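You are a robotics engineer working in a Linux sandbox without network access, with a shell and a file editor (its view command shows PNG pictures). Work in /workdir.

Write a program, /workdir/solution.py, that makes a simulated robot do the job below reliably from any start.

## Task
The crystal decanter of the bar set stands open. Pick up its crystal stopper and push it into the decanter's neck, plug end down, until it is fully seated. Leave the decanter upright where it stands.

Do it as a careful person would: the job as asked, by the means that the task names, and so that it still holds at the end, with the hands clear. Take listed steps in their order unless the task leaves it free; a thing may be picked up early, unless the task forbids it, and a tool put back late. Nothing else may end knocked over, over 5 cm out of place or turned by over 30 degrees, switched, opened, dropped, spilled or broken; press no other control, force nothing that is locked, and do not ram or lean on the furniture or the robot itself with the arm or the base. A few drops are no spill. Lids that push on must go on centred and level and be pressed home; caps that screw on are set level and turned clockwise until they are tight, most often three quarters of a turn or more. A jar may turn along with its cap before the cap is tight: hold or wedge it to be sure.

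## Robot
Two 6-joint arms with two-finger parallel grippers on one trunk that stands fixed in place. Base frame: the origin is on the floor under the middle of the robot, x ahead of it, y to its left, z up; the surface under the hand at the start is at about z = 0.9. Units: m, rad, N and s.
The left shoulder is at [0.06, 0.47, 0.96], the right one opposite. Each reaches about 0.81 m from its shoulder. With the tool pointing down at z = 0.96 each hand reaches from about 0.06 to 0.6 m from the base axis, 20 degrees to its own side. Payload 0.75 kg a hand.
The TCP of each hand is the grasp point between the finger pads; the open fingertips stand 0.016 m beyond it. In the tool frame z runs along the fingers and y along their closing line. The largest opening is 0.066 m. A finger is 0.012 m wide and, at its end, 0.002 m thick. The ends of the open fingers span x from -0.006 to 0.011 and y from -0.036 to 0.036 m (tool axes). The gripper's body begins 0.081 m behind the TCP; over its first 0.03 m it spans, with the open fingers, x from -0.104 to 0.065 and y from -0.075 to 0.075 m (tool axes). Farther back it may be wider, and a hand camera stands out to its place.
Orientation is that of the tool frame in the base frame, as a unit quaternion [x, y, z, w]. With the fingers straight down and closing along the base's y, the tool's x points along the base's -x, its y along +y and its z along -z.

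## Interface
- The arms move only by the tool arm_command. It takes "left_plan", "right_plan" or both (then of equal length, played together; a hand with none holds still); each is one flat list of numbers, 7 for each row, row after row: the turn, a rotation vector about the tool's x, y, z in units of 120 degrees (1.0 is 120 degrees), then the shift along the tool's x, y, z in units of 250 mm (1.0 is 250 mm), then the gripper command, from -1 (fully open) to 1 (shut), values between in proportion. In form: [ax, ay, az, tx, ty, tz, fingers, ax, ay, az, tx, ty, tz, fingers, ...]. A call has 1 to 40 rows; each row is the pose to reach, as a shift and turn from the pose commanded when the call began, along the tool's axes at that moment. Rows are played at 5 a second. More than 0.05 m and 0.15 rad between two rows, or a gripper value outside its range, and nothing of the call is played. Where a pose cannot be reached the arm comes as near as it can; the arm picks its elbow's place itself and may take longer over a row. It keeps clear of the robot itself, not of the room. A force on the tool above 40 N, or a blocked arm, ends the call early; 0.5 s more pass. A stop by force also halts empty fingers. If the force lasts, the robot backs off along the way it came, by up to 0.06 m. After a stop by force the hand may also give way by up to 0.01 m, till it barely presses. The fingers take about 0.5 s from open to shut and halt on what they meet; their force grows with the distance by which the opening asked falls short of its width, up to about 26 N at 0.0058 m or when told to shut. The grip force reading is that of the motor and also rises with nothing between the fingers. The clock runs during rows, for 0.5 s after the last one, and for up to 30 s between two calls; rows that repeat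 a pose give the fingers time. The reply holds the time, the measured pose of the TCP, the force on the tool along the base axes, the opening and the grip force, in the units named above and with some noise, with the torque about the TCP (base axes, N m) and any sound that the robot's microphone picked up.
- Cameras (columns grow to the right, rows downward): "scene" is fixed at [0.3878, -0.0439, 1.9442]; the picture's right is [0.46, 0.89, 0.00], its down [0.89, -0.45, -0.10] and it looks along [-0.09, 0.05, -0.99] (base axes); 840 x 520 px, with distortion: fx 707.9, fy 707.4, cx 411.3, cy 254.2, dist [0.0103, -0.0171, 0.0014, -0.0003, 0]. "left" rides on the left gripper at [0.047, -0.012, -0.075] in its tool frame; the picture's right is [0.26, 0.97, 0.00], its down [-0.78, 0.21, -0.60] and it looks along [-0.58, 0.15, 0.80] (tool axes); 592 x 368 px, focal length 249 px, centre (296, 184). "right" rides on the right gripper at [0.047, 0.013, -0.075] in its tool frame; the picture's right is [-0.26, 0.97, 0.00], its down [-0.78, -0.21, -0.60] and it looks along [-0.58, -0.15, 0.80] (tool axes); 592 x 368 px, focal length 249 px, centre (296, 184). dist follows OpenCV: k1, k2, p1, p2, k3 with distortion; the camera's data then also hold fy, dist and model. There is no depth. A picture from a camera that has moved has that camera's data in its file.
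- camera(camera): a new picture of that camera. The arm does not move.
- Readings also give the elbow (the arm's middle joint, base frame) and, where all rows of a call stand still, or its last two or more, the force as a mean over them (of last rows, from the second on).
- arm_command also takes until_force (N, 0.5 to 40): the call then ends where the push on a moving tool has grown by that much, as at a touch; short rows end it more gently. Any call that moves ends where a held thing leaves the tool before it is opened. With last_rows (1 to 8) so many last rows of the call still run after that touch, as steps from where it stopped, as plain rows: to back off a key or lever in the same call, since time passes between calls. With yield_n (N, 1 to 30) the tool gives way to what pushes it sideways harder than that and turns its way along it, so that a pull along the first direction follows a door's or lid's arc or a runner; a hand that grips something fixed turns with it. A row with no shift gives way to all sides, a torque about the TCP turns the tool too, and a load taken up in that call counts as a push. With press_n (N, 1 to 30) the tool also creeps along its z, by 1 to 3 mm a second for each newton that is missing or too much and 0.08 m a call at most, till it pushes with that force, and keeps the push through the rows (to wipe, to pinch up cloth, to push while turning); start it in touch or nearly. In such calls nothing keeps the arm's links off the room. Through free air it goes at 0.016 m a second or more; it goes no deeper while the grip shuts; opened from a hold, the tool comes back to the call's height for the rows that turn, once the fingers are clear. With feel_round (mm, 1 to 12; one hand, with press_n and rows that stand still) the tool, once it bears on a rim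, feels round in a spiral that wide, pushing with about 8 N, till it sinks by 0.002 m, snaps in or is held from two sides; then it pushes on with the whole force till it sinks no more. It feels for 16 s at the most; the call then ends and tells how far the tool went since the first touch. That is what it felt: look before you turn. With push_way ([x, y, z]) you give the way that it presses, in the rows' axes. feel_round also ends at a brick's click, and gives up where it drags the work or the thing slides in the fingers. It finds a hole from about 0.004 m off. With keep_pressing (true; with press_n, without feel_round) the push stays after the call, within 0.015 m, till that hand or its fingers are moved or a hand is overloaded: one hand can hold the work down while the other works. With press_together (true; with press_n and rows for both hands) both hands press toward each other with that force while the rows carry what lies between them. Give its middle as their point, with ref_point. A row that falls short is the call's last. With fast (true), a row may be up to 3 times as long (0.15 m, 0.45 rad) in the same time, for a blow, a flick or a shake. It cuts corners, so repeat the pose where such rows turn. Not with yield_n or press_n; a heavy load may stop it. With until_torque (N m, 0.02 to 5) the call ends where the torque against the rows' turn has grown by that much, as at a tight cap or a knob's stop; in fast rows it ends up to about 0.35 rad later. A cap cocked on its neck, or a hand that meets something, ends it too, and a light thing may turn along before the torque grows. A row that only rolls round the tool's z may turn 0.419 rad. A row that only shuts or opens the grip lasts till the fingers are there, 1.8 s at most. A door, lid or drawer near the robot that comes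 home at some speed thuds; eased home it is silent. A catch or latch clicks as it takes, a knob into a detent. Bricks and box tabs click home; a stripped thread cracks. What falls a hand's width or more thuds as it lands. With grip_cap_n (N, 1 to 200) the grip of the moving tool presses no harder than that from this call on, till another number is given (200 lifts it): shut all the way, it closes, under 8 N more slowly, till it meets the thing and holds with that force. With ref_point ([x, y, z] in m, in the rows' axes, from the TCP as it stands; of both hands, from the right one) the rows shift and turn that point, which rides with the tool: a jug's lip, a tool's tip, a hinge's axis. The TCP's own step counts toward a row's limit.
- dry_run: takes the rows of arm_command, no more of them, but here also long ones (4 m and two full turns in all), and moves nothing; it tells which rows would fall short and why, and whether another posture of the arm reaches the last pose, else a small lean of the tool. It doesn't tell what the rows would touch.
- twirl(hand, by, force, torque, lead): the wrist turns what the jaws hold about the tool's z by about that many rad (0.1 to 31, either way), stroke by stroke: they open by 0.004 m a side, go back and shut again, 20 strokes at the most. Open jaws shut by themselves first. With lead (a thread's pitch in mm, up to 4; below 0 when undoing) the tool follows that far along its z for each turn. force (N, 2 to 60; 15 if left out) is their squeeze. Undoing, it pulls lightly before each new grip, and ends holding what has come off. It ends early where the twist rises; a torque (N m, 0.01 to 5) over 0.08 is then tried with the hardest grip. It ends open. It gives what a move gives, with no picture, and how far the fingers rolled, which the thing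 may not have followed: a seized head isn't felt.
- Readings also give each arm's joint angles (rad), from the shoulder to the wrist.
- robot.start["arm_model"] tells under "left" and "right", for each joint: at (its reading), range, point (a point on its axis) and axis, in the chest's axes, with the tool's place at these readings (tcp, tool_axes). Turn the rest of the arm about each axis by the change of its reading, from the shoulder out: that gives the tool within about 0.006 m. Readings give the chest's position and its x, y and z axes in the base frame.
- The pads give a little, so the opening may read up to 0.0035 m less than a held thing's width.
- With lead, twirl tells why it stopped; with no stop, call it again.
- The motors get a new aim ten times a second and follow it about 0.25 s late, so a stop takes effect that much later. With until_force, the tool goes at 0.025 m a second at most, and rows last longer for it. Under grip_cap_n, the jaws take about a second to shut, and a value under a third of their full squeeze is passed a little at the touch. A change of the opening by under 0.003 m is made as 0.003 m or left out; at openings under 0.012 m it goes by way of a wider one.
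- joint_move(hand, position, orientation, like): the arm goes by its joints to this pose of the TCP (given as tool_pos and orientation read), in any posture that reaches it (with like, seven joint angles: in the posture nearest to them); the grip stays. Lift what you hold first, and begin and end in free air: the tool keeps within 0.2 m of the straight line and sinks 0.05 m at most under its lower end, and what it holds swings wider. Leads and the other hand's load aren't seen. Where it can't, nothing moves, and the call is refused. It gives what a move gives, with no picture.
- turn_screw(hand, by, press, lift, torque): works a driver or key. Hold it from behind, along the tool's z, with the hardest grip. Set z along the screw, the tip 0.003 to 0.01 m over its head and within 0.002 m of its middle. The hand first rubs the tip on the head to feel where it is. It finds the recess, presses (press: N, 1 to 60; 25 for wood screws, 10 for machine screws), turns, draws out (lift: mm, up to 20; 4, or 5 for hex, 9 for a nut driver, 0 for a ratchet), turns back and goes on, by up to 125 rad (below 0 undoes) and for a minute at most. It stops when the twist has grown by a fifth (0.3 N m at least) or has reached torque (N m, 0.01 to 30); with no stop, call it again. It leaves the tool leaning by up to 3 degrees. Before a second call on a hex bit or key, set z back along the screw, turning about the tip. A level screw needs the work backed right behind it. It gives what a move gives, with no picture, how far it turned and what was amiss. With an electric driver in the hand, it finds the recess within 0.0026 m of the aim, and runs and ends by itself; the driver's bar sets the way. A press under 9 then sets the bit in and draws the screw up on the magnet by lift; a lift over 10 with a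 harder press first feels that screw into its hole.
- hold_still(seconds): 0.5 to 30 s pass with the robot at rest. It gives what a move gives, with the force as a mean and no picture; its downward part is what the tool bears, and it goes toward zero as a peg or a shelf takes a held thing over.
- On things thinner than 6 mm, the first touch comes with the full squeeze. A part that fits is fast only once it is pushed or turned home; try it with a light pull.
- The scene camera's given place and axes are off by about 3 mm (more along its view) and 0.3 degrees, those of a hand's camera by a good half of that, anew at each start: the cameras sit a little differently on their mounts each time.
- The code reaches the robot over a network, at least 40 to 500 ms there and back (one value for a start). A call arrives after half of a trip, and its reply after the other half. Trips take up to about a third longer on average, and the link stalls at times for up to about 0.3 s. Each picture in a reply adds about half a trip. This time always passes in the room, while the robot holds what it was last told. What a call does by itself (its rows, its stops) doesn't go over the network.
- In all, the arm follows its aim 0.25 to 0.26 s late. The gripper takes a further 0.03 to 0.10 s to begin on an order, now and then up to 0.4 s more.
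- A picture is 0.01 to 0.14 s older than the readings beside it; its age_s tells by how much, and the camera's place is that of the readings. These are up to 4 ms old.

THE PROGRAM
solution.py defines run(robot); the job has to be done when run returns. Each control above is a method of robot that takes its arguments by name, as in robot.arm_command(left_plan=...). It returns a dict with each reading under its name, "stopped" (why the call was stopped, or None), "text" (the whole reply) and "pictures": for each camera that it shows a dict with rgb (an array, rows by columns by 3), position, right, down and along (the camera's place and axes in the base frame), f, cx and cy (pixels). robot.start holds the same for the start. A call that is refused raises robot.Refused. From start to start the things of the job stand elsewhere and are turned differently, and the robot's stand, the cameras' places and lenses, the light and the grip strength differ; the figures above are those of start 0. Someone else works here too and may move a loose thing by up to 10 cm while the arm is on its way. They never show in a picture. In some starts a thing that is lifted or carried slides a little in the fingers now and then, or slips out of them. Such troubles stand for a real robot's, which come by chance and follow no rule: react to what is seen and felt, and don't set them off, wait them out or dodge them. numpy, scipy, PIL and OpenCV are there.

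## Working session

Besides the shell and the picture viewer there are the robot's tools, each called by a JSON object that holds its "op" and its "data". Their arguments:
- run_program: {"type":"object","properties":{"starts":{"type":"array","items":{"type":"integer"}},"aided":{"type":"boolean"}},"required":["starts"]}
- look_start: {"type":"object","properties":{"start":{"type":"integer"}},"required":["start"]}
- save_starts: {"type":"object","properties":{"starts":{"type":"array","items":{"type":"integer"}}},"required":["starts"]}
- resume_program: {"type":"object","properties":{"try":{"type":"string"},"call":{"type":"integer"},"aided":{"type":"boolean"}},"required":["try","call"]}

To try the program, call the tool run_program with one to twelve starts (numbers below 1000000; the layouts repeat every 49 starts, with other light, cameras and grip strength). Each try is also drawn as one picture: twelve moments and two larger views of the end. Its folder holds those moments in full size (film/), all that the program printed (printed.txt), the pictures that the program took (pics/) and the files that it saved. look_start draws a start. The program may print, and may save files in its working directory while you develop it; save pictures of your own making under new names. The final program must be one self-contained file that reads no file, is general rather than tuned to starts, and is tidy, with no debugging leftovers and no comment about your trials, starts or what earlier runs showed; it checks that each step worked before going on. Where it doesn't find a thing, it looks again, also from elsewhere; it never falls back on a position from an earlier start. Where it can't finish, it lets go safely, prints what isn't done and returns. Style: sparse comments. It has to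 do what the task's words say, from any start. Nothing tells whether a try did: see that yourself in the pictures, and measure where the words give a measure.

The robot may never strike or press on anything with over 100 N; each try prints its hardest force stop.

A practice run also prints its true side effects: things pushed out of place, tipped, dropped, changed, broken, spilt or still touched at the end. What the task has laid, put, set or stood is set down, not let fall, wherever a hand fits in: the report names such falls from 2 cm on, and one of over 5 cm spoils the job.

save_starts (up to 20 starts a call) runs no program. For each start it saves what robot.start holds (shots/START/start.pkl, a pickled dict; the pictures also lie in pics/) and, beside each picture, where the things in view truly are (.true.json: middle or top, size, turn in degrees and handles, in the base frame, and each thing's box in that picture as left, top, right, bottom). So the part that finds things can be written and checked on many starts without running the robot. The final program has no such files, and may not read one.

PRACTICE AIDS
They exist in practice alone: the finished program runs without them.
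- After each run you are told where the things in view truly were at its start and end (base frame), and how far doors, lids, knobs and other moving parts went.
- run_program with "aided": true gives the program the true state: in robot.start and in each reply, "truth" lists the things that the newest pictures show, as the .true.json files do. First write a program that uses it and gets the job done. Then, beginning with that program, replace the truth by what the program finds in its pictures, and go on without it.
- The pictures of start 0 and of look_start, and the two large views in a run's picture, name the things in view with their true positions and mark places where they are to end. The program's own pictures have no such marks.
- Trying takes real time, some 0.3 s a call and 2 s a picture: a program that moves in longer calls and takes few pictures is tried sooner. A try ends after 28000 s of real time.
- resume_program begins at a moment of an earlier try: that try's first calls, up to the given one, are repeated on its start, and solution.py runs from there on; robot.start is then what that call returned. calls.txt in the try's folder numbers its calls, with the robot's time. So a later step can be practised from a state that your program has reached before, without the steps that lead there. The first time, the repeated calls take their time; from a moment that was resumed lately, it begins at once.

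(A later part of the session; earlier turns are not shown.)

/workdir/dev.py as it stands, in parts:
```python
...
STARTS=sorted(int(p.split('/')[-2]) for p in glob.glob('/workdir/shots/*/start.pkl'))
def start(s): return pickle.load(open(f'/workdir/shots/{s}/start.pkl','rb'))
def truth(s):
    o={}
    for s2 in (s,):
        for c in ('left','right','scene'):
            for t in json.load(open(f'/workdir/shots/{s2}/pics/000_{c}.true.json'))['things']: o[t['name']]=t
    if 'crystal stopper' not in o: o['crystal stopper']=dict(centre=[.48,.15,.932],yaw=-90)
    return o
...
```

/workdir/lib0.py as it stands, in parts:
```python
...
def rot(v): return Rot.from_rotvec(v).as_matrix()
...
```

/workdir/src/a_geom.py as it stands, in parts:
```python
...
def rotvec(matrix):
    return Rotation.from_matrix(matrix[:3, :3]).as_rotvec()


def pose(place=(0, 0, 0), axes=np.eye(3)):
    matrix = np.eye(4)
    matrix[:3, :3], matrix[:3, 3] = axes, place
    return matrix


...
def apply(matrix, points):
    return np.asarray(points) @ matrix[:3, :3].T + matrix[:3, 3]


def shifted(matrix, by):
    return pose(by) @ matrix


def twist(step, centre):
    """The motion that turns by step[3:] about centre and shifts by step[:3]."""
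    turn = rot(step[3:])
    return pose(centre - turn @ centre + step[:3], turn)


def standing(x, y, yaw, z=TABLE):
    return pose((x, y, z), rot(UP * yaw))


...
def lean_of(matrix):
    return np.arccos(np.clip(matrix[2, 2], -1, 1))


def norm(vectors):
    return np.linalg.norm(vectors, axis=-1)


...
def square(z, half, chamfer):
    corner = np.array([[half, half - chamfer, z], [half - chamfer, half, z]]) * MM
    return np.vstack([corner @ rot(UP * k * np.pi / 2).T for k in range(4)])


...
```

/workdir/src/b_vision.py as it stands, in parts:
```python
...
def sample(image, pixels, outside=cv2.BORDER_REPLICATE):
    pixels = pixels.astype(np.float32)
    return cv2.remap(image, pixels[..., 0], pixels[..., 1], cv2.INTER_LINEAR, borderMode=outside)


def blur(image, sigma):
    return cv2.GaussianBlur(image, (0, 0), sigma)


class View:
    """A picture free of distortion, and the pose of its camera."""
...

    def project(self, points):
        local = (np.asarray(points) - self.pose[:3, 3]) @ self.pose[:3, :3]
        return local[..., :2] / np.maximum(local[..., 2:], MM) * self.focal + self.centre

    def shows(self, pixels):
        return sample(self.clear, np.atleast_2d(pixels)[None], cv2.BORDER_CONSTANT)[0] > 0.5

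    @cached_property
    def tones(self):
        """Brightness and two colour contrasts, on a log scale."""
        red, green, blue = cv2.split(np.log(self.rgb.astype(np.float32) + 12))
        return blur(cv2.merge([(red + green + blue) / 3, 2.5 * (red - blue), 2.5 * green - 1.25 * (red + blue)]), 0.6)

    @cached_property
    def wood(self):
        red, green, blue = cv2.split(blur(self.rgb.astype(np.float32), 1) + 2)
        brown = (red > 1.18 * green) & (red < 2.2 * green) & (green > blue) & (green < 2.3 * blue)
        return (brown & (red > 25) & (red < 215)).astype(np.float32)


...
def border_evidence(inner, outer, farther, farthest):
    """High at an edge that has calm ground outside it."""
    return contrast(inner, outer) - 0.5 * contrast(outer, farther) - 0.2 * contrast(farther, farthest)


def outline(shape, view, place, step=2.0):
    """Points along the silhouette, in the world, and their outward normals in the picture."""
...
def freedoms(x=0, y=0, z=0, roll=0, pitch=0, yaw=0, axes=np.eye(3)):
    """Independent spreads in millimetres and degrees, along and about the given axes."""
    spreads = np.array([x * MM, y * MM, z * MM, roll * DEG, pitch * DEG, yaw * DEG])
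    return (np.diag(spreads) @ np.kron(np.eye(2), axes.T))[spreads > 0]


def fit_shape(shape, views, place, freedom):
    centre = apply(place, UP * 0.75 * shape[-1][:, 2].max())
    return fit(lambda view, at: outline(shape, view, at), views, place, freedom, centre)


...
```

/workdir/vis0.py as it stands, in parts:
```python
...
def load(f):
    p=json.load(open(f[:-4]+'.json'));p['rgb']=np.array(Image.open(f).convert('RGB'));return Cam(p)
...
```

```bash
cd /workdir; cat > src/c_search.py <<'E'


def border_maps(view):
    """Evidence of a border at each pixel, for sixteen outward directions."""
    height, width = view.clear.shape
    maps = np.zeros((16, height, width), np.float32)
    for k in range(16):
        way = np.array([np.cos(k * np.pi / 8), np.sin(k * np.pi / 8)])
        layers = [cv2.warpAffine(view.tones, np.c_[np.eye(2), -way * offset], (width, height),
                                 borderMode=cv2.BORDER_REPLICATE) for offset in (-1, 1, 3, 5)]
        maps[k] = cv2.dilate(border_evidence(*layers), np.ones((3, 3))) * view.clear
    return maps


def glassiness(shape, view, place):
    """The share of the silhouette that is full of fine edges, and how colourful it is."""
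    mask = np.zeros(view.clear.shape, np.uint8)
    for part in shape:
        cv2.fillConvexPoly(mask, cv2.convexHull(view.project(apply(place, part)).astype(np.int32)), 1)
    mask = cv2.erode(mask, np.ones((5, 5), np.uint8)) * view.clear > 0
    if mask.sum() < 20:
        return 0.0, 1.0
    return float(view.busy[mask].mean()), float(np.median(np.abs(view.tones[..., 1][mask])))


def search(shape, view, rests, low, high, keep=12):
    """Slide the shape, in each of its resting poses, over a part of the table; the best fits come first."""
    maps, found = view.borders, []
    height, width = view.clear.shape
    cell = 0.04
    steps = np.array(list(itertools.product((np.arange(16) - 7.5) * cell / 16, repeat=2)), np.float32)
    for x, y in itertools.product(*(np.arange(a + cell / 2, b + cell / 2, cell) for a, b in zip(low, high))):
        middle = np.array([x, y, TABLE + 0.5 * shape[-1][:, 2].max()])
        depth = apply(inv(view.pose), middle)[2]
        if depth < 0.08 or not view.shows(view.project(middle + np.c_[steps[::15], np.zeros(18)])).any():
            continue
        best = (0, None)
        for rest in rests:
            place = shifted(rest, (x, y, 0))
            points, normals = outline(shape, view, place, step=max(2, 0.004 * view.focal[0] / depth))
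            pixels = view.project(points)
            slopes = np.array([view.project(points + way * MM) - pixels for way in np.eye(3)[:2]]) / MM
            moved = (pixels.ravel() + 0.5).astype(np.float32) + steps @ slopes.reshape(2, -1).astype(np.float32)
            moved = moved.astype(np.int32)
            layer = np.rint(np.arctan2(normals[:, 1], normals[:, 0]) * 8 / np.pi).astype(np.int32) % 16
            scores = maps.take((layer * height + moved[:, 1::2].clip(0, height - 1)) * width
                               + moved[:, ::2].clip(0, width - 1)).mean(1)
            if scores.max() > best[0]:
                best = scores.max(), shifted(place, (*steps[scores.argmax()], 0))
        if best[1] is not None:
            found.append(best)
    found.sort(key=lambda item: -item[0])
    fits = [fit_shape(shape, [view], place, freedoms(2, 2, yaw=3)) for _, place in found[:keep]]
    return sorted(fits, key=lambda item: -item[1])
E
python3 - <<'E'
import re
s=open('/workdir/src/b_vision.py').read()
s=s.replace('''    @cached_property
    def wood(self):''','''    @cached_property
    def borders(self):
        return border_maps(self)

    @cached_property
    def busy(self):
        grey = self.tones[..., 0]
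        return cv2.dilate(grey, np.ones((3, 3))) - cv2.erode(grey, np.ones((3, 3))) > 0.2

    @cached_property
    def wood(self):''')
open('/workdir/src/b_vision.py','w').write(s)
E
cat > t2.py <<'E'
from dev import *
import sys
UPR=[standing(0,0,a*DEG) for a in np.arange(0,90,7.5)]
out=[]
for s in STARTS[int(sys.argv[1])::2]:
    d=start(s);T=truth(s);v=View(d['pictures']['scene']);t0=time.time()
    for name,shape in (('crystal stopper',STOPPER),('crystal decanter',DECANTER)):
        F=search(shape,v,UPR,(.16,-.36),(.72,.4))
        for rank,(P,sc) in enumerate(F):
            e=norm(P[:2,3]-T[name]['centre'][:2])
            out.append((s,name,rank,e,sc,*glassiness(shape,v,P),P))
    print(s,round(time.time()-t0,1),end='; ',flush=True)
pickle.dump(out,open(f'cand{sys.argv[1]}.pkl','wb'))
E
export OMP_NUM_THREADS=1 OPENBLAS_NUM_THREADS=1; python3 t2.py 0 & python3 t2.py 1; wait; cat > t3.py <<'E'
from dev import *
C=pickle.load(open('cand0.pkl','rb'))+pickle.load(open('cand1.pkl','rb'))
for name in ('crystal stopper','crystal decanter'):
    print(name)
    for s in STARTS:
        c=[x for x in C if x[0]==s and x[1]==name]
        good=[x for x in c if x[3]<.016];bad=[x for x in c if x[3]>.03]
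        f=lambda x:'r%d %.2f b%.2f c%.2f (%.2f %.2f)'%(x[2],*x[4:7],*x[7][:2,3])
        print(s,f(good[0]) if good else None,' | ',f(bad[0]),' | ',f(bad[1]))
E
python3 t3.py
```

```text
0 4.6; 1 5.1; 2 4.6; 3 4.3; 5 4.2; 4 4.7; 6 3.7; 7 4.9; 8 4.5; 9 4.2; 10 4.3; 11 4.6; 12 3.7; 13 4.5; 14 4.2; 15 3.6; 16 4.5; 17 3.5; 18 4.6; 19 4.6; 20 3.7; 21 4.8; 22 4.3; 23 4.7; 24 4.9; 25 5.0; 26 4.7; 27 5.0; 28 4.4; 29 4.4; 30 4.9; 31 5.0; 32 5.0; 33 4.4; 34 4.3; 35 4.9; 36 5.2; 37 4.9; 38 5.0; 39 4.8; 40 4.3; 41 4.7; 42 4.6; 43 5.0; 44 4.3; 45 5.0; 46 3.9; 47 4.8; 48 4.7; 49 4.2; 50 4.4; 53 4.0; 56 4.7; 69 5.2; 74 5.0; 79 4.5; crystal stopper
0 r0 0.45 b0.78 c0.24 (0.38 0.10)  |  r1 0.30 b0.26 c1.23 (0.56 0.40)  |  r2 0.25 b0.34 c0.45 (0.23 -0.18)
1 r0 0.42 b0.74 c0.48 (0.43 0.15)  |  r2 0.25 b0.52 c1.31 (0.64 0.27)  |  r3 0.25 b0.40 c1.36 (0.64 0.21)
2 r0 0.41 b0.67 c0.44 (0.48 0.19)  |  r2 0.26 b0.16 c0.91 (0.69 -0.01)  |  r3 0.26 b0.46 c1.27 (0.69 -0.21)
3 r0 0.44 b0.72 c0.39 (0.48 0.19)  |  r3 0.28 b0.48 c1.50 (0.70 -0.19)  |  r4 0.27 b0.57 c1.49 (0.75 -0.27)
4 r0 0.42 b0.80 c0.63 (0.38 0.14)  |  r1 0.26 b0.40 c0.60 (0.74 0.28)  |  r2 0.26 b0.85 c0.17 (0.60 0.39)
5 r0 0.42 b0.74 c0.57 (0.38 0.20)  |  r2 0.28 b0.83 c0.29 (0.74 0.28)  |  r3 0.27 b0.82 c0.29 (0.74 0.28)
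6 r0 0.34 b0.73 c0.30 (0.38 0.16)  |  r1 0.29 b0.09 c0.19 (0.53 -0.35)  |  r2 0.28 b0.40 c1.19 (0.58 -0.30)
7 r0 0.42 b0.69 c0.40 (0.38 0.20)  |  r2 0.23 b0.35 c0.99 (0.58 0.09)  |  r3 0.22 b0.25 c1.41 (0.67 0.01)
8 r0 0.43 b0.70 c0.44 (0.42 0.15)  |  r1 0.25 b0.31 c1.57 (0.74 0.23)  |  r2 0.24 b0.24 c0.79 (0.66 0.08)
9 r0 0.40 b0.68 c0.29 (0.43 0.10)  |  r1 0.27 b0.40 c0.05 (0.23 0.13)  |  r2 0.27 b0.18 c1.28 (0.60 0.36)
10 r0 0.40 b0.67 c0.54 (0.43 0.10)  |  r1 0.30 b0.29 c1.50 (0.62 0.40)  |  r2 0.28 b0.23 c0.02 (0.25 -0.13)
11 r0 0.45 b0.77 c0.77 (0.48 0.20)  |  r4 0.27 b0.19 c1.19 (0.70 -0.00)  |  r5 0.25 b0.33 c1.21 (0.72 0.11)
12 r0 0.46 b0.78 c0.41 (0.43 0.15)  |  r1 0.32 b0.07 c1.24 (0.25 -0.13)  |  r2 0.29 b0.15 c0.19 (0.25 0.13)
13 r0 0.42 b0.75 c0.76 (0.43 0.16)  |  r2 0.27 b0.21 c0.15 (0.24 -0.13)  |  r3 0.25 b0.27 c1.00 (0.67 0.08)
14 r0 0.42 b0.72 c0.52 (0.38 0.10)  |  r1 0.30 b0.30 c1.44 (0.57 0.39)  |  r2 0.24 b0.27 c1.78 (0.70 0.21)
15 r0 0.49 b0.80 c0.78 (0.43 0.09)  |  r1 0.25 b0.27 c0.32 (0.23 0.04)  |  r2 0.25 b0.20 c0.43 (0.24 -0.06)
16 r0 0.44 b0.69 c0.81 (0.42 0.15)  |  r1 0.29 b0.11 c1.68 (0.24 0.10)  |  r2 0.27 b0.24 c0.34 (0.24 0.04)
17 r0 0.45 b0.85 c0.82 (0.39 0.15)  |  r1 0.31 b0.09 c0.10 (0.53 -0.36)  |  r2 0.28 b0.07 c1.38 (0.47 -0.35)
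18 r0 0.43 b0.72 c0.63 (0.43 0.20)  |  r2 0.24 b0.30 c0.96 (0.67 0.13)  |  r3 0.23 b0.20 c2.15 (0.75 0.32)
19 r0 0.41 b0.63 c0.95 (0.43 0.20)  |  r2 0.28 b0.23 c0.31 (0.24 -0.17)  |  r3 0.26 b0.12 c1.38 (0.65 0.00)
20 r0 0.40 b0.74 c0.43 (0.38 0.10)  |  r1 0.23 b0.70 c1.25 (0.60 -0.31)  |  r2 0.22 b0.91 c0.51 (0.36 -0.03)
21 r0 0.44 b0.81 c0.77 (0.38 0.20)  |  r2 0.33 b0.63 c0.62 (0.48 -0.12)  |  r3 0.28 b0.62 c0.61 (0.47 -0.11)
22 r0 0.43 b0.83 c0.46 (0.42 0.15)  |  r1 0.29 b0.04 c1.58 (0.24 -0.31)  |  r2 0.27 b0.05 c1.40 (0.24 0.13)
23 r0 0.44 b0.79 c0.70 (0.43 0.15)  |  r2 0.27 b0.16 c1.46 (0.65 -0.09)  |  r3 0.26 b0.48 c1.42 (0.74 0.23)
24 r0 0.40 b0.66 c0.57 (0.48 0.20)  |  r4 0.28 b0.40 c1.35 (0.69 -0.25)  |  r5 0.28 b0.47 c1.36 (0.69 -0.20)
25 None  |  r0 0.39 b0.71 c0.47 (0.53 0.15)  |  r1 0.34 b0.72 c0.48 (0.53 0.15)
26 r0 0.42 b0.85 c0.47 (0.43 0.10)  |  r2 0.29 b0.53 c1.56 (0.65 -0.29)  |  r3 0.28 b0.62 c1.43 (0.65 -0.33)
27 r0 0.44 b0.78 c0.57 (0.48 0.14)  |  r2 0.28 b0.17 c1.17 (0.69 -0.05)  |  r3 0.26 b0.23 c1.62 (0.66 0.40)
28 r0 0.41 b0.68 c0.68 (0.43 0.15)  |  r1 0.33 b0.13 c1.40 (0.25 -0.18)  |  r2 0.30 b0.24 c0.07 (0.25 -0.12)
29 r0 0.40 b0.70 c0.56 (0.48 0.15)  |  r2 0.29 b0.10 c0.03 (0.63 -0.35)  |  r3 0.27 b0.05 c1.55 (0.26 -0.10)
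30 r0 0.43 b0.69 c0.35 (0.48 0.20)  |  r4 0.23 b0.30 c0.21 (0.33 -0.32)  |  r5 0.23 b0.85 c0.17 (0.28 -0.28)
31 r0 0.44 b0.65 c0.58 (0.48 0.10)  |  r2 0.37 b0.10 c0.07 (0.34 -0.23)  |  r3 0.29 b0.32 c1.53 (0.67 0.40)
32 r0 0.48 b0.82 c0.56 (0.44 0.10)  |  r2 0.32 b0.54 c0.08 (0.20 -0.19)  |  r3 0.30 b0.11 c0.11 (0.28 -0.23)
33 r0 0.44 b0.74 c0.80 (0.38 0.15)  |  r1 0.25 b0.37 c0.25 (0.23 -0.16)  |  r2 0.24 b0.44 c0.25 (0.34 -0.21)
34 r0 0.42 b0.77 c0.24 (0.43 0.15)  |  r1 0.29 b0.14 c1.03 (0.64 -0.09)  |  r2 0.28 b0.54 c1.36 (0.64 -0.29)
35 r0 0.47 b0.88 c0.34 (0.37 0.16)  |  r2 0.29 b0.37 c0.91 (0.21 -0.25)  |  r3 0.29 b0.14 c0.16 (0.41 -0.25)
36 r0 0.40 b0.74 c0.73 (0.38 0.15)  |  r1 0.30 b0.53 c1.58 (0.59 -0.24)  |  r2 0.30 b0.49 c1.76 (0.59 -0.30)
37 r0 0.42 b0.67 c0.43 (0.48 0.20)  |  r4 0.31 b0.06 c0.08 (0.62 -0.31)  |  r5 0.25 b0.39 c1.45 (0.67 -0.24)
38 r0 0.43 b0.76 c0.41 (0.48 0.15)  |  r2 0.30 b0.28 c0.80 (0.73 0.08)  |  r3 0.28 b0.49 c1.56 (0.70 -0.24)
39 r0 0.41 b0.76 c0.38 (0.43 0.19)  |  r1 0.31 b0.07 c0.15 (0.57 -0.32)  |  r2 0.29 b0.57 c1.53 (0.64 -0.20)
40 r0 0.39 b0.69 c0.22 (0.43 0.10)  |  r2 0.28 b0.19 c1.17 (0.61 0.36)  |  r3 0.25 b0.19 c1.15 (0.60 0.36)
41 r0 0.46 b0.80 c0.70 (0.43 0.09)  |  r1 0.31 b0.05 c1.60 (0.24 -0.21)  |  r2 0.29 b0.29 c1.56 (0.62 0.40)
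42 r0 0.43 b0.67 c0.57 (0.38 0.19)  |  r2 0.24 b0.38 c0.38 (0.68 0.15)  |  r3 0.24 b0.79 c0.52 (0.76 0.28)
43 r0 0.44 b0.74 c0.53 (0.43 0.11)  |  r1 0.34 b0.07 c0.02 (0.32 -0.14)  |  r2 0.33 b0.07 c0.02 (0.32 -0.15)
44 r0 0.46 b0.81 c0.43 (0.48 0.10)  |  r2 0.26 b0.08 c1.43 (0.24 0.15)  |  r3 0.26 b0.24 c0.06 (0.24 -0.09)
45 r0 0.47 b0.83 c0.48 (0.38 0.11)  |  r1 0.36 b0.11 c0.11 (0.32 -0.26)  |  r2 0.29 b0.50 c1.57 (0.60 -0.29)
46 r0 0.39 b0.69 c0.59 (0.38 0.10)  |  r1 0.30 b0.20 c1.49 (0.56 0.36)  |  r2 0.27 b0.19 c1.49 (0.56 0.36)
47 r0 0.47 b0.86 c0.65 (0.38 0.15)  |  r2 0.33 b0.49 c0.24 (0.22 -0.11)  |  r3 0.32 b0.12 c0.11 (0.36 -0.18)
48 r0 0.45 b0.77 c0.56 (0.43 0.20)  |  r2 0.25 b0.26 c0.09 (0.25 0.08)  |  r3 0.24 b0.10 c1.48 (0.24 -0.16)
49 r0 0.44 b0.76 c0.57 (0.38 0.10)  |  r1 0.28 b0.16 c1.33 (0.60 -0.14)  |  r2 0.27 b0.20 c1.35 (0.55 0.36)
50 r0 0.50 b0.85 c0.77 (0.43 0.15)  |  r1 0.32 b0.10 c0.12 (0.58 -0.35)  |  r2 0.30 b0.51 c1.87 (0.65 -0.24)
53 r0 0.46 b0.85 c0.55 (0.38 0.15)  |  r2 0.31 b0.10 c0.03 (0.52 -0.35)  |  r3 0.30 b0.13 c1.04 (0.60 -0.08)
56 r0 0.45 b0.75 c0.85 (0.38 0.20)  |  r2 0.29 b0.16 c1.32 (0.59 0.01)  |  r3 0.26 b0.61 c1.36 (0.67 0.28)
69 r0 0.39 b0.78 c0.54 (0.37 0.10)  |  r1 0.25 b0.59 c1.59 (0.49 0.34)  |  r2 0.24 b0.71 c1.39 (0.75 0.34)
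74 None  |  r0 0.43 b0.77 c0.53 (0.53 0.15)  |  r1 0.28 b0.60 c1.64 (0.73 -0.23)
79 r0 0.42 b0.77 c0.58 (0.48 0.20)  |  r3 0.31 b0.21 c1.01 (0.69 -0.00)  |  r4 0.29 b0.19 c0.93 (0.69 -0.00)
crystal decanter
0 r0 0.36 b0.59 c0.31 (0.43 -0.12)  |  r2 0.24 b0.51 c0.79 (0.71 0.21)  |  r3 0.23 b0.44 c0.50 (0.64 0.05)
1 r0 0.33 b0.64 c0.67 (0.37 -0.06)  |  r1 0.25 b0.45 c0.99 (0.71 0.10)  |  r2 0.23 b0.43 c1.06 (0.73 0.10)
2 r0 0.37 b0.52 c0.39 (0.48 -0.15)  |  r2 0.29 b0.15 c0.52 (0.69 -0.04)  |  r3 0.29 b0.15 c0.51 (0.69 -0.04)
3 r0 0.39 b0.48 c0.47 (0.50 0.04)  |  r1 0.31 b0.17 c0.15 (0.64 -0.27)  |  r2 0.30 b0.17 c0.15 (0.64 -0.27)
4 r0 0.33 b0.46 c0.67 (0.33 -0.07)  |  r3 0.21 b0.53 c1.17 (0.68 0.11)  |  r4 0.21 b0.54 c1.16 (0.68 0.10)
5 r1 0.28 b0.47 c0.51 (0.30 -0.06)  |  r0 0.31 b0.13 c0.49 (0.61 -0.02)  |  r2 0.24 b0.25 c0.78 (0.69 0.14)
6 r2 0.32 b0.59 c0.42 (0.33 -0.02)  |  r0 0.38 b0.60 c1.23 (0.62 -0.25)  |  r1 0.34 b0.54 c1.15 (0.59 -0.25)
7 r0 0.35 b0.62 c0.51 (0.41 -0.07)  |  r2 0.20 b0.58 c0.55 (0.40 -0.02)  |  r3 0.20 b0.55 c0.56 (0.40 -0.02)
8 r0 0.32 b0.48 c0.47 (0.46 0.05)  |  r1 0.30 b0.13 c0.66 (0.66 -0.05)  |  r2 0.25 b0.14 c0.51 (0.64 -0.05)
9 r0 0.36 b0.45 c0.40 (0.40 0.01)  |  r2 0.21 b0.44 c0.57 (0.40 0.08)  |  r3 0.20 b0.44 c0.56 (0.40 0.08)
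10 r1 0.29 b0.47 c0.67 (0.38 -0.08)  |  r0 0.37 b0.13 c0.02 (0.59 -0.05)  |  r3 0.23 b0.21 c0.26 (0.28 -0.11)
11 r1 0.34 b0.61 c0.75 (0.44 -0.09)  |  r0 0.35 b0.20 c0.68 (0.69 -0.04)  |  r2 0.29 b0.20 c0.92 (0.72 -0.04)
12 r0 0.33 b0.58 c0.52 (0.42 -0.06)  |  r1 0.23 b0.10 c0.23 (0.29 -0.04)  |  r2 0.22 b0.10 c0.23 (0.29 -0.04)
13 r0 0.33 b0.50 c0.75 (0.46 -0.01)  |  r1 0.28 b0.15 c0.67 (0.65 -0.05)  |  r2 0.26 b0.15 c0.65 (0.64 -0.07)
14 r0 0.34 b0.47 c0.51 (0.38 -0.05)  |  r1 0.22 b0.03 c0.99 (0.29 -0.07)  |  r2 0.17 b0.36 c1.45 (0.60 0.17)
15 r0 0.33 b0.50 c0.89 (0.34 -0.04)  |  r2 0.25 b0.15 c0.43 (0.26 0.02)  |  r3 0.22 b0.23 c0.53 (0.26 -0.04)
16 r0 0.33 b0.39 c0.83 (0.45 -0.14)  |  r1 0.30 b0.15 c0.16 (0.58 -0.01)  |  r2 0.24 b0.23 c1.12 (0.50 -0.13)
17 r0 0.32 b0.57 c0.82 (0.32 0.03)  |  r2 0.26 b0.22 c0.12 (0.55 -0.30)  |  r3 0.24 b0.04 c1.66 (0.45 -0.29)
18 r0 0.36 b0.55 c0.74 (0.39 -0.02)  |  r1 0.25 b0.14 c0.69 (0.64 -0.02)  |  r2 0.24 b0.14 c0.69 (0.64 -0.00)
19 r0 0.28 b0.43 c1.00 (0.38 -0.09)  |  r1 0.25 b0.16 c0.27 (0.59 0.02)  |  r2 0.23 b0.13 c0.92 (0.64 -0.03)
20 r0 0.28 b0.70 c0.37 (0.31 -0.06)  |  r2 0.14 b0.17 c0.10 (0.23 -0.33)  |  r4 0.14 b0.56 c0.20 (0.26 -0.06)
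21 r0 0.45 b0.65 c0.64 (0.45 -0.11)  |  r1 0.32 b0.17 c0.66 (0.60 -0.02)  |  r2 0.31 b0.16 c0.63 (0.59 -0.02)
22 r0 0.30 b0.57 c0.47 (0.37 -0.13)  |  r2 0.21 b0.23 c0.20 (0.26 0.05)  |  r3 0.20 b0.11 c1.02 (0.56 0.29)
23 r1 0.32 b0.56 c0.76 (0.48 -0.02)  |  r0 0.44 b0.11 c0.67 (0.67 -0.05)  |  r2 0.27 b0.02 c1.44 (0.50 -0.30)
24 r2 0.30 b0.63 c0.58 (0.45 -0.08)  |  r0 0.34 b0.49 c0.96 (0.69 -0.22)  |  r1 0.31 b0.16 c0.65 (0.69 -0.03)
25 r1 0.30 b0.51 c0.65 (0.49 -0.07)  |  r0 0.31 b0.42 c1.36 (0.74 -0.27)  |  r2 0.30 b0.15 c0.06 (0.69 0.00)
26 r0 0.37 b0.57 c0.52 (0.41 -0.01)  |  r2 0.33 b0.20 c1.17 (0.66 -0.10)  |  r3 0.30 b0.58 c1.36 (0.65 -0.31)
27 r1 0.35 b0.56 c0.53 (0.42 -0.15)  |  r0 0.35 b0.21 c0.70 (0.69 -0.07)  |  r2 0.35 b0.21 c0.70 (0.69 -0.09)
28 r2 0.32 b0.51 c0.71 (0.45 -0.03)  |  r0 0.35 b0.49 c1.66 (0.67 -0.26)  |  r1 0.35 b0.16 c0.05 (0.60 -0.01)
29 r0 0.33 b0.44 c0.73 (0.44 0.05)  |  r2 0.23 b0.19 c0.04 (0.64 -0.29)  |  r3 0.23 b0.02 c1.37 (0.55 -0.28)
30 r0 0.34 b0.66 c0.48 (0.44 -0.09)  |  r3 0.20 b0.61 c0.42 (0.41 -0.12)  |  r4 0.18 b0.52 c0.25 (0.38 -0.16)
31 r1 0.30 b0.47 c0.69 (0.51 -0.18)  |  r0 0.33 b0.45 c1.36 (0.72 -0.33)  |  r2 0.28 b0.02 c0.69 (0.72 -0.10)
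32 r4 0.34 b0.63 c0.60 (0.46 -0.20)  |  r0 0.39 b0.16 c0.79 (0.67 -0.11)  |  r1 0.39 b0.12 c0.79 (0.69 -0.13)
33 r2 0.22 b0.46 c0.69 (0.34 -0.15)  |  r0 0.25 b0.36 c0.25 (0.26 -0.15)  |  r1 0.25 b0.10 c1.27 (0.26 -0.06)
34 r1 0.29 b0.60 c0.38 (0.38 -0.11)  |  r0 0.31 b0.47 c1.15 (0.64 -0.27)  |  r2 0.27 b0.36 c0.89 (0.64 -0.31)
35 r4 0.26 b0.62 c0.37 (0.36 -0.17)  |  r0 0.36 b0.17 c0.46 (0.60 -0.05)  |  r1 0.34 b0.17 c0.46 (0.60 -0.05)
36 r2 0.36 b0.65 c0.76 (0.31 -0.13)  |  r0 0.40 b0.20 c0.78 (0.59 -0.08)  |  r1 0.40 b0.20 c0.79 (0.59 -0.06)
37 r0 0.35 b0.50 c0.54 (0.42 -0.00)  |  r2 0.21 b0.01 c1.59 (0.31 0.13)  |  r3 0.21 b0.21 c0.15 (0.27 0.26)
38 r2 0.35 b0.53 c0.59 (0.52 -0.08)  |  r0 0.42 b0.13 c0.58 (0.72 -0.07)  |  r1 0.42 b0.13 c0.58 (0.72 -0.07)
39 r0 0.30 b0.65 c0.38 (0.35 0.05)  |  r1 0.29 b0.58 c1.38 (0.64 -0.23)  |  r2 0.27 b0.12 c2.15 (0.72 -0.11)
40 r0 0.34 b0.46 c0.29 (0.36 -0.13)  |  r2 0.22 b0.19 c0.21 (0.26 -0.08)  |  r3 0.22 b0.20 c0.21 (0.26 -0.08)
41 r0 0.34 b0.56 c0.68 (0.46 -0.03)  |  r2 0.20 b0.30 c0.98 (0.75 0.04)  |  r3 0.18 b0.46 c1.14 (0.76 0.20)
42 r1 0.32 b0.49 c0.46 (0.41 -0.15)  |  r0 0.45 b0.13 c0.55 (0.62 -0.02)  |  r2 0.29 b0.15 c0.10 (0.55 0.03)
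43 r0 0.33 b0.51 c0.67 (0.43 -0.08)  |  r2 0.30 b0.08 c0.61 (0.67 -0.12)  |  r3 0.29 b0.16 c0.04 (0.59 -0.04)
44 r0 0.30 b0.63 c0.56 (0.43 -0.11)  |  r1 0.23 b0.24 c0.07 (0.28 0.06)  |  r2 0.23 b0.15 c1.32 (0.28 0.11)
45 None  |  r0 0.33 b0.15 c0.60 (0.61 -0.11)  |  r1 0.32 b0.19 c0.10 (0.54 -0.05)
46 r0 0.30 b0.37 c0.56 (0.28 -0.07)  |  r1 0.20 b0.11 c1.05 (0.25 0.03)  |  r2 0.20 b0.10 c1.16 (0.26 0.04)
47 r4 0.29 b0.64 c0.70 (0.38 -0.11)  |  r0 0.35 b0.50 c1.31 (0.60 -0.26)  |  r1 0.29 b0.37 c0.82 (0.70 0.10)
48 r1 0.37 b0.48 c0.65 (0.44 0.02)  |  r0 0.45 b0.09 c0.47 (0.66 -0.01)  |  r2 0.19 b0.46 c1.24 (0.73 0.24)
49 r1 0.35 b0.59 c0.62 (0.43 -0.12)  |  r0 0.42 b0.56 c1.59 (0.61 -0.31)  |  r3 0.33 b0.49 c1.32 (0.59 -0.31)
50 r2 0.33 b0.64 c0.85 (0.37 -0.06)  |  r0 0.35 b0.52 c1.61 (0.64 -0.26)  |  r1 0.34 b0.52 c1.60 (0.64 -0.26)
53 r0 0.33 b0.62 c0.67 (0.32 -0.06)  |  r1 0.32 b0.53 c1.44 (0.59 -0.26)  |  r2 0.25 b0.40 c1.23 (0.59 -0.30)
56 r0 0.34 b0.54 c0.78 (0.41 -0.08)  |  r2 0.27 b0.35 c1.06 (0.44 -0.08)  |  r3 0.27 b0.35 c1.05 (0.44 -0.08)
69 r0 0.34 b0.82 c0.82 (0.31 -0.06)  |  r1 0.26 b0.47 c1.31 (0.63 0.34)  |  r2 0.24 b0.48 c1.28 (0.64 0.35)
74 r0 0.35 b0.66 c0.81 (0.49 -0.06)  |  r1 0.26 b0.42 c1.52 (0.74 -0.03)  |  r2 0.24 b0.38 c1.48 (0.74 0.01)
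79 r0 0.32 b0.60 c0.56 (0.44 -0.09)  |  r2 0.27 b0.21 c0.88 (0.70 -0.04)  |  r3 0.22 b0.12 c0.34 (0.69 -0.13)
```

```bash
cd /workdir; python3 - <<'E'
s=open('/workdir/src/c_search.py').read()
a=s.index('def glassiness');b=s.index('def search')
s=s[:a]+'''def glassiness(shape, view, place):
    """From 0 to 1: the inside of the silhouette is full of fine edges and greyer than the table."""
    rim = view.project(outline(shape, view, place)[0])
    inside = np.vstack([rim.mean(0) + (rim - rim.mean(0)) * share for share in (0.3, 0.5, 0.7, 0.85)])
    inside = inside[view.shows(inside)][None]
    if inside.shape[1] < 20:
        return 0.0
    busy = sample(view.busy, inside).mean()
    greyer = view.wood_hue - np.median(sample(view.tones, inside)[..., 1])
    return float(np.clip((busy - 0.12) / 0.25, 0, 1) * np.clip((greyer - 0.15) / 0.35, 0, 1))


'''+s[b:]
s=s.replace('''            found.append(best)
''','''            found.append((best[0] * glassiness(shape, view, best[1]), best[1]))
''').replace('''    return sorted(fits, key=lambda item: -item[1])
''','''    fits = [(place, score * glassiness(shape, view, place)) for place, score in fits]
    return sorted(fits, key=lambda item: -item[1])
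''').replace('keep=12','keep=8')
s+='''

def grain(view, ground, sigma):
    """The wood's grain as the view shows it on a grid of table points, and where it shows wood at all."""
    pixels = view.project(ground)
    rays = ground - view.pose[:3, 3]
    usable = (rays @ view.pose[:3, 2] > 0.03) & (-rays[..., 2] > 0.22 * norm(rays))
    mask = usable * (sample(view.wood, pixels, cv2.BORDER_CONSTANT) > 0.9).astype(np.float32)
    grey = sample(view.tones[..., 0].copy(), pixels) * mask
    fine, coarse = (blur(grey, s) / (blur(mask, s) + 1e-4) for s in (sigma, 6 * sigma))
    return ((fine - coarse) * mask)[::2, ::2].copy(), mask[::2, ::2]


def grain_matches(view, reference, cell, reach, half=12):
    """Pairs of table points, as the view and the reference place them, and how sharp each pair is along x and y."""
    spot = view.pose[:2, 3] + 0.15 * view.pose[:2, 2]
    axis = np.arange(-0.3, 0.3, cell / 2)
    ground = np.dstack([*np.meshgrid(spot[0] + axis, spot[1] + axis, indexing="ij"), np.full((len(axis),) * 2, TABLE)])
    (own, own_mask), (other, other_mask) = grain(view, ground, 1.6), grain(reference, ground, 1.6)
    ground, margin, rows = ground[::2, ::2], half + reach, []
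    covered = np.minimum(*(cv2.blur(mask, (2 * half + 1,) * 2) for mask in (own_mask, other_mask)))
    for i, j in itertools.product(range(margin, len(ground) - margin, int(0.016 / cell)), repeat=2):
        if covered[i, j] < 0.7:
            continue
        likeness = cv2.matchTemplate(other[i - margin:i + margin + 1, j - margin:j + margin + 1],
                                     own[i - half:i + half + 1, j - half:j + half + 1], cv2.TM_CCOEFF_NORMED)
        a, b = np.unravel_index(likeness.argmax(), likeness.shape)
        if likeness[a, b] < 0.5 or min(a, b) == 0 or max(a, b) == 2 * reach:
            continue
        before, after = likeness[[a - 1, a], [b, b - 1]], likeness[[a + 1, a], [b, b + 1]]
        bend = 2 * likeness[a, b] - before - after + 1e-6
        shift = (np.array([a, b]) - reach + (after - before) / (2 * bend)) * cell
        rows.append([*ground[i, j], *(ground[i, j, :2] + shift), *np.minimum(1, np.sqrt(bend / 0.15))])
    return np.array(rows).reshape(-1, 7)


def register(view, reference):
    """Correct the view's pose by matching the table's grain with the reference view; False if there is too little."""
    first, step = view.pose, np.zeros(6)
    eye = first[:3, 3]
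    spread = np.repeat([6 * MM, 3 * DEG], 3)

    def misses(step, rays, pairs):
        turned, moved = rays @ (rot(step[3:]) @ first[:3, :3]).T, eye + step[:3]
        hits = moved[:2] + turned[:, :2] * (TABLE - moved[2]) / np.minimum(turned[:, 2:], -MM)
        return np.r_[((hits - pairs[:, 3:5]) * pairs[:, 5:]).ravel() / MM, 0.5 * step / spread]

    agreeing = 0
    for cell, reach, scales in ((2.5 * MM, 20, (10, 4, 1.5)), (1.5 * MM, 8, (2, 0.7)), (1.5 * MM, 3, (0.5,))):
        pairs = grain_matches(view, reference, cell, reach)
        if len(pairs) >= 10:
            rays = apply(inv(view.pose), pairs[:, :3])
            for scale in scales:
                result = least_squares(misses, step, x_scale=spread, loss="cauchy", f_scale=scale, args=(rays, pairs))
                step = result.x
            view.pose = twist(step, eye) @ first
        agreeing = (norm(result.fun[:-6].reshape(-1, 2)) < 0.8).sum() if len(pairs) >= 10 else 0
    good = agreeing >= max(30, 0.55 * len(pairs)) and np.abs(step / spread).max() < 4
    if not good:
        view.pose = first
    return good
'''
open('/workdir/src/c_search.py','w').write(s)
s=open('/workdir/src/b_vision.py').read()
s=s.replace('''        return cv2.dilate(grey, np.ones((3, 3))) - cv2.erode(grey, np.ones((3, 3))) > 0.2
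''','''        return (cv2.morphologyEx(grey, cv2.MORPH_GRADIENT, np.ones((3, 3))) > 0.2).astype(np.float32)
''').replace('''        return (brown & (red > 25) & (red < 215)).astype(np.float32)
''','''        return cv2.erode((brown & (red > 25) & (red < 215)) * self.clear, np.ones((5, 5)))

    @cached_property
    def wood_hue(self):
        return np.median(self.tones[..., 1][self.wood > 0]) if self.wood.any() else 1.4
''')
open('/workdir/src/b_vision.py','w').write(s)
E
cat > t2.py <<'E'
from dev import *
import sys
UPR=[standing(0,0,a*DEG) for a in np.arange(0,90,7.5)]
for s in STARTS[int(sys.argv[1])::2]:
    d=start(s);T=truth(s);v=View(d['pictures']['scene']);o=''
    if s in (25,74): T['crystal stopper']['centre']=[.53,.15]
    for name,shape in (('crystal stopper',STOPPER),('crystal decanter',DECANTER)):
        F=search(shape,v,UPR,(.16,-.36),(.72,.4))
        e=[norm(P[:2,3]-T[name]['centre'][:2]) for P,sc in F]
        o+=' %.2f/%.2f'%(max([0]+[f[1] for f,x in zip(F,e) if x<.016]),max([0]+[f[1] for f,x in zip(F,e) if x>.03]))
    for h in ('left','right'):
        w=View(d['pictures'][h]);t0=time.time();ok=register(w,v);o+=' %s %.1f %.0f'%('ok' if ok else 'NO',norm(rotvec(w.pose@inv(w.read_pose)))/DEG,norm(w.pose[:3,3]-w.read_pose[:3,3])*1000)
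    print(s,o,flush=True)
print(time.time()-t0)
E
export OMP_NUM_THREADS=1 OPENBLAS_NUM_THREADS=1; python3 t2.py 0 > o0.txt & python3 t2.py 1 > o1.txt; wait; paste o0.txt o1.txt
```

```text
0  0.45/0.23 0.36/0.24 ok 2.5 4 ok 2.7 7	1  0.42/0.23 0.33/0.25 ok 3.5 3 ok 3.4 7
2  0.41/0.23 0.37/0.28 ok 2.7 10 ok 3.2 14	3  0.44/0.20 0.39/0.23 ok 3.6 6 ok 3.8 10
4  0.42/0.26 0.33/0.21 ok 2.9 12 ok 1.6 10	5  0.42/0.28 0.28/0.20 ok 2.1 2 NO 0.0 0
6  0.34/0.25 0.32/0.30 ok 2.6 3 NO 0.0 0	7  0.42/0.19 0.35/0.20 ok 2.1 11 ok 6.5 21
8  0.43/0.23 0.32/0.17 ok 4.3 8 ok 2.7 5	9  0.40/0.27 0.36/0.21 ok 4.4 8 ok 5.3 8
10  0.40/0.21 0.29/0.08 ok 2.7 5 ok 3.5 8	11  0.45/0.24 0.34/0.20 ok 4.1 4 ok 3.2 12
12  0.46/0.21 0.33/0.17 ok 4.0 5 ok 4.2 2	13  0.42/0.24 0.33/0.26 ok 5.1 9 ok 3.5 8
14  0.42/0.22 0.34/0.20 ok 1.3 7 ok 3.7 9	15  0.49/0.21 0.33/0.06 ok 4.0 7 ok 2.0 6
16  0.44/0.23 0.29/0.16 ok 1.5 10 ok 1.9 6	17  0.45/0.21 0.32/0.15 ok 5.9 12 ok 3.7 1
18  0.43/0.22 0.36/0.17 ok 2.3 4 ok 1.7 1	19  0.41/0.21 0.28/0.17 ok 5.5 10 ok 4.0 6
20  0.40/0.22 0.28/0.14 ok 1.2 9 ok 4.2 11	21  0.44/0.33 0.45/0.23 ok 4.1 4 NO 0.0 0
22  0.43/0.22 0.30/0.13 ok 3.0 4 ok 1.5 8	23  0.44/0.25 0.32/0.25 ok 3.1 10 NO 0.0 0
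24  0.40/0.27 0.30/0.34 ok 2.6 7 NO 0.0 0	25  0.39/0.21 0.30/0.15 ok 6.7 10 NO 0.0 0
26  0.42/0.27 0.37/0.23 ok 3.5 6 ok 3.7 2	27  0.44/0.24 0.35/0.15 ok 2.6 6 ok 3.7 10
28  0.41/0.23 0.32/0.24 ok 2.8 7 NO 0.0 0	29  0.40/0.19 0.33/0.20 ok 2.5 2 NO 0.0 0
30  0.43/0.23 0.34/0.20 NO 0.0 0 NO 0.0 0	31  0.44/0.24 0.30/0.27 ok 0.7 4 ok 0.6 3
32  0.48/0.32 0.34/0.25 ok 2.3 6 ok 3.5 8	33  0.44/0.25 0.22/0.25 ok 4.8 3 ok 2.4 5
34  0.42/0.21 0.29/0.20 ok 3.1 6 NO 0.0 0	35  0.47/0.26 0.26/0.24 ok 4.3 9 ok 6.8 8
36  0.40/0.26 0.36/0.22 ok 3.8 7 ok 1.2 5	37  0.42/0.23 0.35/0.11 ok 3.7 6 ok 3.3 9
38  0.43/0.22 0.35/0.19 ok 4.0 5 NO 0.0 0	39  0.41/0.28 0.30/0.15 ok 1.9 8 NO 0.0 0
40  0.39/0.21 0.34/0.14 ok 2.9 9 ok 4.0 11	41  0.46/0.22 0.34/0.21 ok 4.4 8 ok 4.0 1
42  0.43/0.24 0.32/0.18 ok 2.3 5 ok 2.0 10	43  0.44/0.25 0.33/0.21 ok 3.6 14 ok 3.5 6
44  0.46/0.22 0.30/0.17 ok 2.8 6 ok 4.0 18	45  0.47/0.25 0.00/0.22 ok 4.3 12 ok 3.5 5
46  0.39/0.23 0.22/0.11 ok 5.3 5 ok 5.7 9	47  0.47/0.33 0.29/0.29 ok 4.4 8 ok 0.8 8
48  0.45/0.22 0.37/0.19 ok 1.2 3 NO 0.0 0	49  0.44/0.23 0.35/0.17 ok 2.7 6 ok 2.4 7
50  0.50/0.23 0.33/0.25 ok 3.8 3 NO 0.0 0	53  0.46/0.21 0.33/0.19 ok 2.7 3 NO 0.0 0
56  0.45/0.21 0.34/0.21 ok 2.1 3 NO 0.0 0	69  0.39/0.24 0.34/0.21 ok 2.1 17 ok 4.6 4
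74  0.43/0.22 0.35/0.19 NO 0.0 0 NO 0.0 0	79  0.42/0.22 0.32/0.16 ok 3.9 7 ok 3.5 7
0.44249939918518066	0.4592170715332031
```

```bash
cd /workdir; cat > src/d_arm.py <<'E'


# ---------------------------------------------------------------- arms

OPEN, SHUT = -1.0, 1.0
UPPER_ARM, ELBOW_OFFSET, FOREARM, WRIST_TO_TCP = 0.3, 0.0596, 0.3, 0.2
# Half the dead band that friction gives each joint, and how far gravity lets each sink (rad).
FRICTION = np.array([3.5, 14, 5, 4, 5, 5]) * 1e-3
SAG = np.array([0, 14, 6, 0, 1, 0]) * 1e-3


def about_y(angle):
    return rot((0, angle, 0))


def pointing(place, heading, tilt):
    """A tool pose with a level closing line, the fingers tilted from straight down toward heading."""
    return pose(place, rot(UP * heading) @ about_y(np.pi - tilt))


def between(first, second, share):
    step = np.r_[second[:3, 3] - first[:3, 3], rotvec(second @ inv(first))]
    return twist(step * share, first[:3, 3]) @ first


def eased(count):
    shares = np.arange(1, count + 1) / count
    return shares - 0.7 * np.sin(2 * np.pi * shares) / (2 * np.pi)


class Arm:
    """Kinematics of one arm: waist, shoulder, elbow and a spherical wrist."""

    def __init__(self, start, name):
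        model = start["arm_model"][name]
        self.shoulder = np.add(model["point"][1], start["chest position"])
        self.sense = np.sign(model["axis"][0][2])
        self.limits = np.delete(np.array(model["range"]), 2, axis=0)

    def chain(self, q):
        """The tool's pose, the elbow, the wrist and the six joint axes."""
        waist = rot(UP * self.sense * q[0])
        fore = waist @ about_y(q[1] + q[2])
        rolled = fore @ rot(UP * self.sense * q[3])
        axes = rolled @ about_y(q[4]) @ rot(UP * self.sense * q[5])
        elbow = self.shoulder + waist @ about_y(q[1]) @ (ELBOW_OFFSET, 0, UPPER_ARM)
        wrist = elbow + FOREARM * fore[:, 2]
        joint_axes = [self.sense * UP, waist[:, 1], waist[:, 1], self.sense * fore[:, 2], rolled[:, 1], self.sense * axes[:, 2]]
        return pose(wrist + WRIST_TO_TCP * axes[:, 2], axes), elbow, wrist, np.array(joint_axes)

    def forward(self, q):
        return self.chain(q)[0]

    def jacobian(self, q):
        tool, elbow, wrist, axes = self.chain(q)
        levers = tool[:3, 3] - np.array([self.shoulder, self.shoulder, elbow, wrist, wrist, wrist])
        return np.vstack([np.cross(axes, levers).T, axes.T])

    def joints(self, tool):
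        """Elbow up and wrist bent forward; a pose too far away gives the stretched arm."""
        x, y, z = tool[:3, 3] - WRIST_TO_TCP * tool[:3, 2] - self.shoulder
        upper, kink = np.hypot(UPPER_ARM, ELBOW_OFFSET), np.arctan2(ELBOW_OFFSET, UPPER_ARM)
        bend = np.arccos(np.clip((x * x + y * y + z * z - upper ** 2 - FOREARM ** 2) / (2 * upper * FOREARM), -1, 1))
        lift = np.arctan2(np.hypot(x, y), z) - np.arctan2(FOREARM * np.sin(bend), upper + FOREARM * np.cos(bend))
        heading = np.arctan2(y, x)
        wrist = (rot(UP * heading) @ about_y(lift + bend)).T @ tool[:3, :3]
        return np.array([self.sense * heading, lift - kink, bend + kink,
                         self.sense * np.arctan2(wrist[1, 2], wrist[0, 2]), lean_of(wrist),
                         self.sense * np.arctan2(wrist[2, 1], -wrist[2, 0])])

    def ease(self, tool):
        """The least margin, in rad, that this pose leaves to the joints' stops and to the singular postures."""
        q = self.joints(tool)
        return min((q - self.limits[:, 0]).min(), (self.limits[:, 1] - q).min(), 0.6 * (q[2] - 0.42), q[4] - 0.2)


class Hand:
    """One arm with its gripper and camera. Poses are true ones: readings plus the offset seen by the camera."""

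    def __init__(self, robot, name):
        self.robot, self.name, self.arm = robot, name, Arm(robot.start, name)
        self.note(robot.start)
        self.grip = OPEN
        self.shift, self.turn = np.zeros(3), np.eye(3)
        self.mount = inv(self.read) @ View(robot.start["pictures"][name]).pose
        self.command = self.arm.forward(self.q - SAG)
        self.bias = -SAG

    def note(self, reply):
        self.read = pose(reply[self.name + "_tool_pos"], Rotation.from_quat(reply[self.name + "_orientation"]).as_matrix())
        self.q = self.arm.joints(self.read)
        self.width = reply[self.name + "_width"]
        self.force = np.array(reply[self.name + "_wrist_force"])

    @property
    def tool(self):
        return pose(self.read[:3, 3] + self.shift, self.turn @ self.read[:3, :3])

    def as_read(self, tool):
        return pose(tool[:3, 3] - self.shift, self.turn.T @ tool[:3, :3])

    def play(self, commands, **options):
        """Send command poses as rows; gives the reason for an early stop, or None."""
        for first in range(0, len(commands), 40):
            rows = []
            for command in commands[first:first + 40]:
                step = inv(self.command) @ command
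                rows += [*(rotvec(step) / (120 * DEG)), *(step[:3, 3] / 0.25), self.grip]
            reply = self.robot.arm_command(**{self.name + "_plan": [float(value) for value in rows]}, **options)
            self.note(reply)
            self.command = command
            if reply["stopped"] or options.get("press_n"):
                self.command = self.arm.forward(self.q + self.bias)
                return reply["stopped"]
        return None

    def follow(self, path, **options):
        """Run through joint angles, leading each joint by its sag and friction."""
        aim = self.arm.joints(self.command)
        before, start, commands = self.q, self.q, [self.command]
        side = np.clip((aim - self.q - self.bias) / FRICTION, -1, 1)
        for q in path:
            side = np.clip(side + (q - before) / 1e-3, -1, 1)
            goal, last = self.arm.forward(q + self.bias + FRICTION * side), commands[-1]
            parts = int(max(norm(goal[:3, 3] - last[:3, 3]) / 0.045, norm(rotvec(goal @ inv(last))) / 0.14)) + 1
            commands += [between(last, goal, (k + 1) / parts) for k in range(parts)]
            before = q
        stopped = self.play(commands[1:] + commands[-1:], **options)
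        if not stopped:
            lead = self.arm.joints(self.command) - self.q
            slid = (self.q - start) * side > 3e-3
            side = np.where(slid, side, np.clip((lead - self.bias) / FRICTION, -1, 1))
            self.bias = self.bias + 0.7 * (lead - FRICTION * side - self.bias)
        return stopped

    def line(self, tool, speed=0.08, **options):
        start, goal = self.read, self.as_read(tool)
        seconds = max(norm(goal[:3, 3] - start[:3, 3]) / speed, norm(rotvec(goal @ inv(start))) / 0.35)
        return self.follow([self.arm.joints(between(start, goal, share)) for share in eased(int(5 * seconds) + 2)], **options)

    def settle(self, tool, tolerance=1.2 * MM, tries=5):
        """Creep up on a pose till it is within tolerance sideways and twice that in height."""
        for _ in range(tries):
            if norm((tool[:3, 3] - self.tool[:3, 3]) * (1, 1, 0.5)) < tolerance and norm(rotvec(tool @ inv(self.tool))) < 10 * tolerance:
                return True
            if self.line(tool):
                break
        return False

    def set_grip(self, grip):
        self.grip = grip
        return self.play([self.command] * 5)

    def look(self, reference=None):
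        """Take a picture; if it shows enough of the table, learn from it where the hand truly is."""
        view = View(self.robot.camera(camera=self.name)["pictures"][self.name])
        view.pose = self.tool @ self.mount
        for side in (1, -1):
            ridge, tip, corner, inner = (FINGER + (0, self.width / 2 - 0.034, 0)) * (1, side, 1)
            ends = view.project(apply(self.tool, [ridge, tip, corner, inner]))
            ends[[0, 3]] += 8 * (ends[[0, 3]] - ends[[1, 2]])
            cv2.fillPoly(view.clear, [ends.astype(np.int32)], 0)
            cv2.polylines(view.clear, [ends.astype(np.int32)], True, 0, 9)
        view.placed = reference is not None and register(view, reference)
        if view.placed:
            self.adopt(view.pose @ inv(self.mount))
        return view

    def adopt(self, tool):
        self.shift, self.turn = tool[:3, 3] - self.read[:3, 3], tool[:3, :3] @ self.read[:3, :3].T

    def find_fingers(self, view):
        """Measure where the camera sits, from the open fingers in its picture."""
        masked, view.clear = view.clear, np.ones_like(view.clear)
        tool, score = fit(finger_edges, [view], self.tool, freedoms(2, 2, 2), self.tool[:3, 3])
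        view.clear = masked
        if score > 0.25:
            self.mount = inv(tool) @ view.pose
            self.adopt(tool)
        return score > 0.25
E
cat > build.sh <<'E'
#!/bin/bash
# usage: build.sh [extra files]  -> solution.py
cat /workdir/src/[a-y]_*.py "$@" > /workdir/solution.py
E
chmod +x build.sh
cat > x1.py <<'E'

def run(robot):
    np.set_printoptions(precision=1,suppress=True,linewidth=200)
    H=Hand(robot,'left')
    print('fk check',(H.arm.forward(H.q)-H.read).max(),H.q,robot.start['left_joint angles'])
    T=pointing((.36,.14,1.03),0,45*DEG)
    H.line(T,.15)
    err=lambda T:np.r_[(H.tool[:3,3]-T[:3,3])*1000,rotvec(H.tool@inv(T))/DEG]
    print(err(T))
    for i in range(8):
        H.play([H.command]*2);print('zero',err(T),(H.arm.joints(H.command)-H.q)*1000)
    rng=np.random.default_rng(0)
    for size in (.04,.005,.002):
        E=[]
        for i in range(8):
            T2=twist(np.r_[rng.normal(size=3)*size*.6,rng.normal(size=3)*size],T[:3,3])@T
            e=[]
            for k in range(3):
                H.line(T2);e.append(err(T2))
            E.append(e)
        print(size,np.sqrt(np.mean(np.square(E),0)))
    for i in range(6):
        r=robot.joint_move(hand='left',position=T[:3,3].tolist(),orientation=Rotation.from_matrix(T[:3,:3]).as_quat().tolist());H.note(r);print('jm',err(T),r['clock'])
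E
./build.sh x1.py
```

```text
(no output)
```

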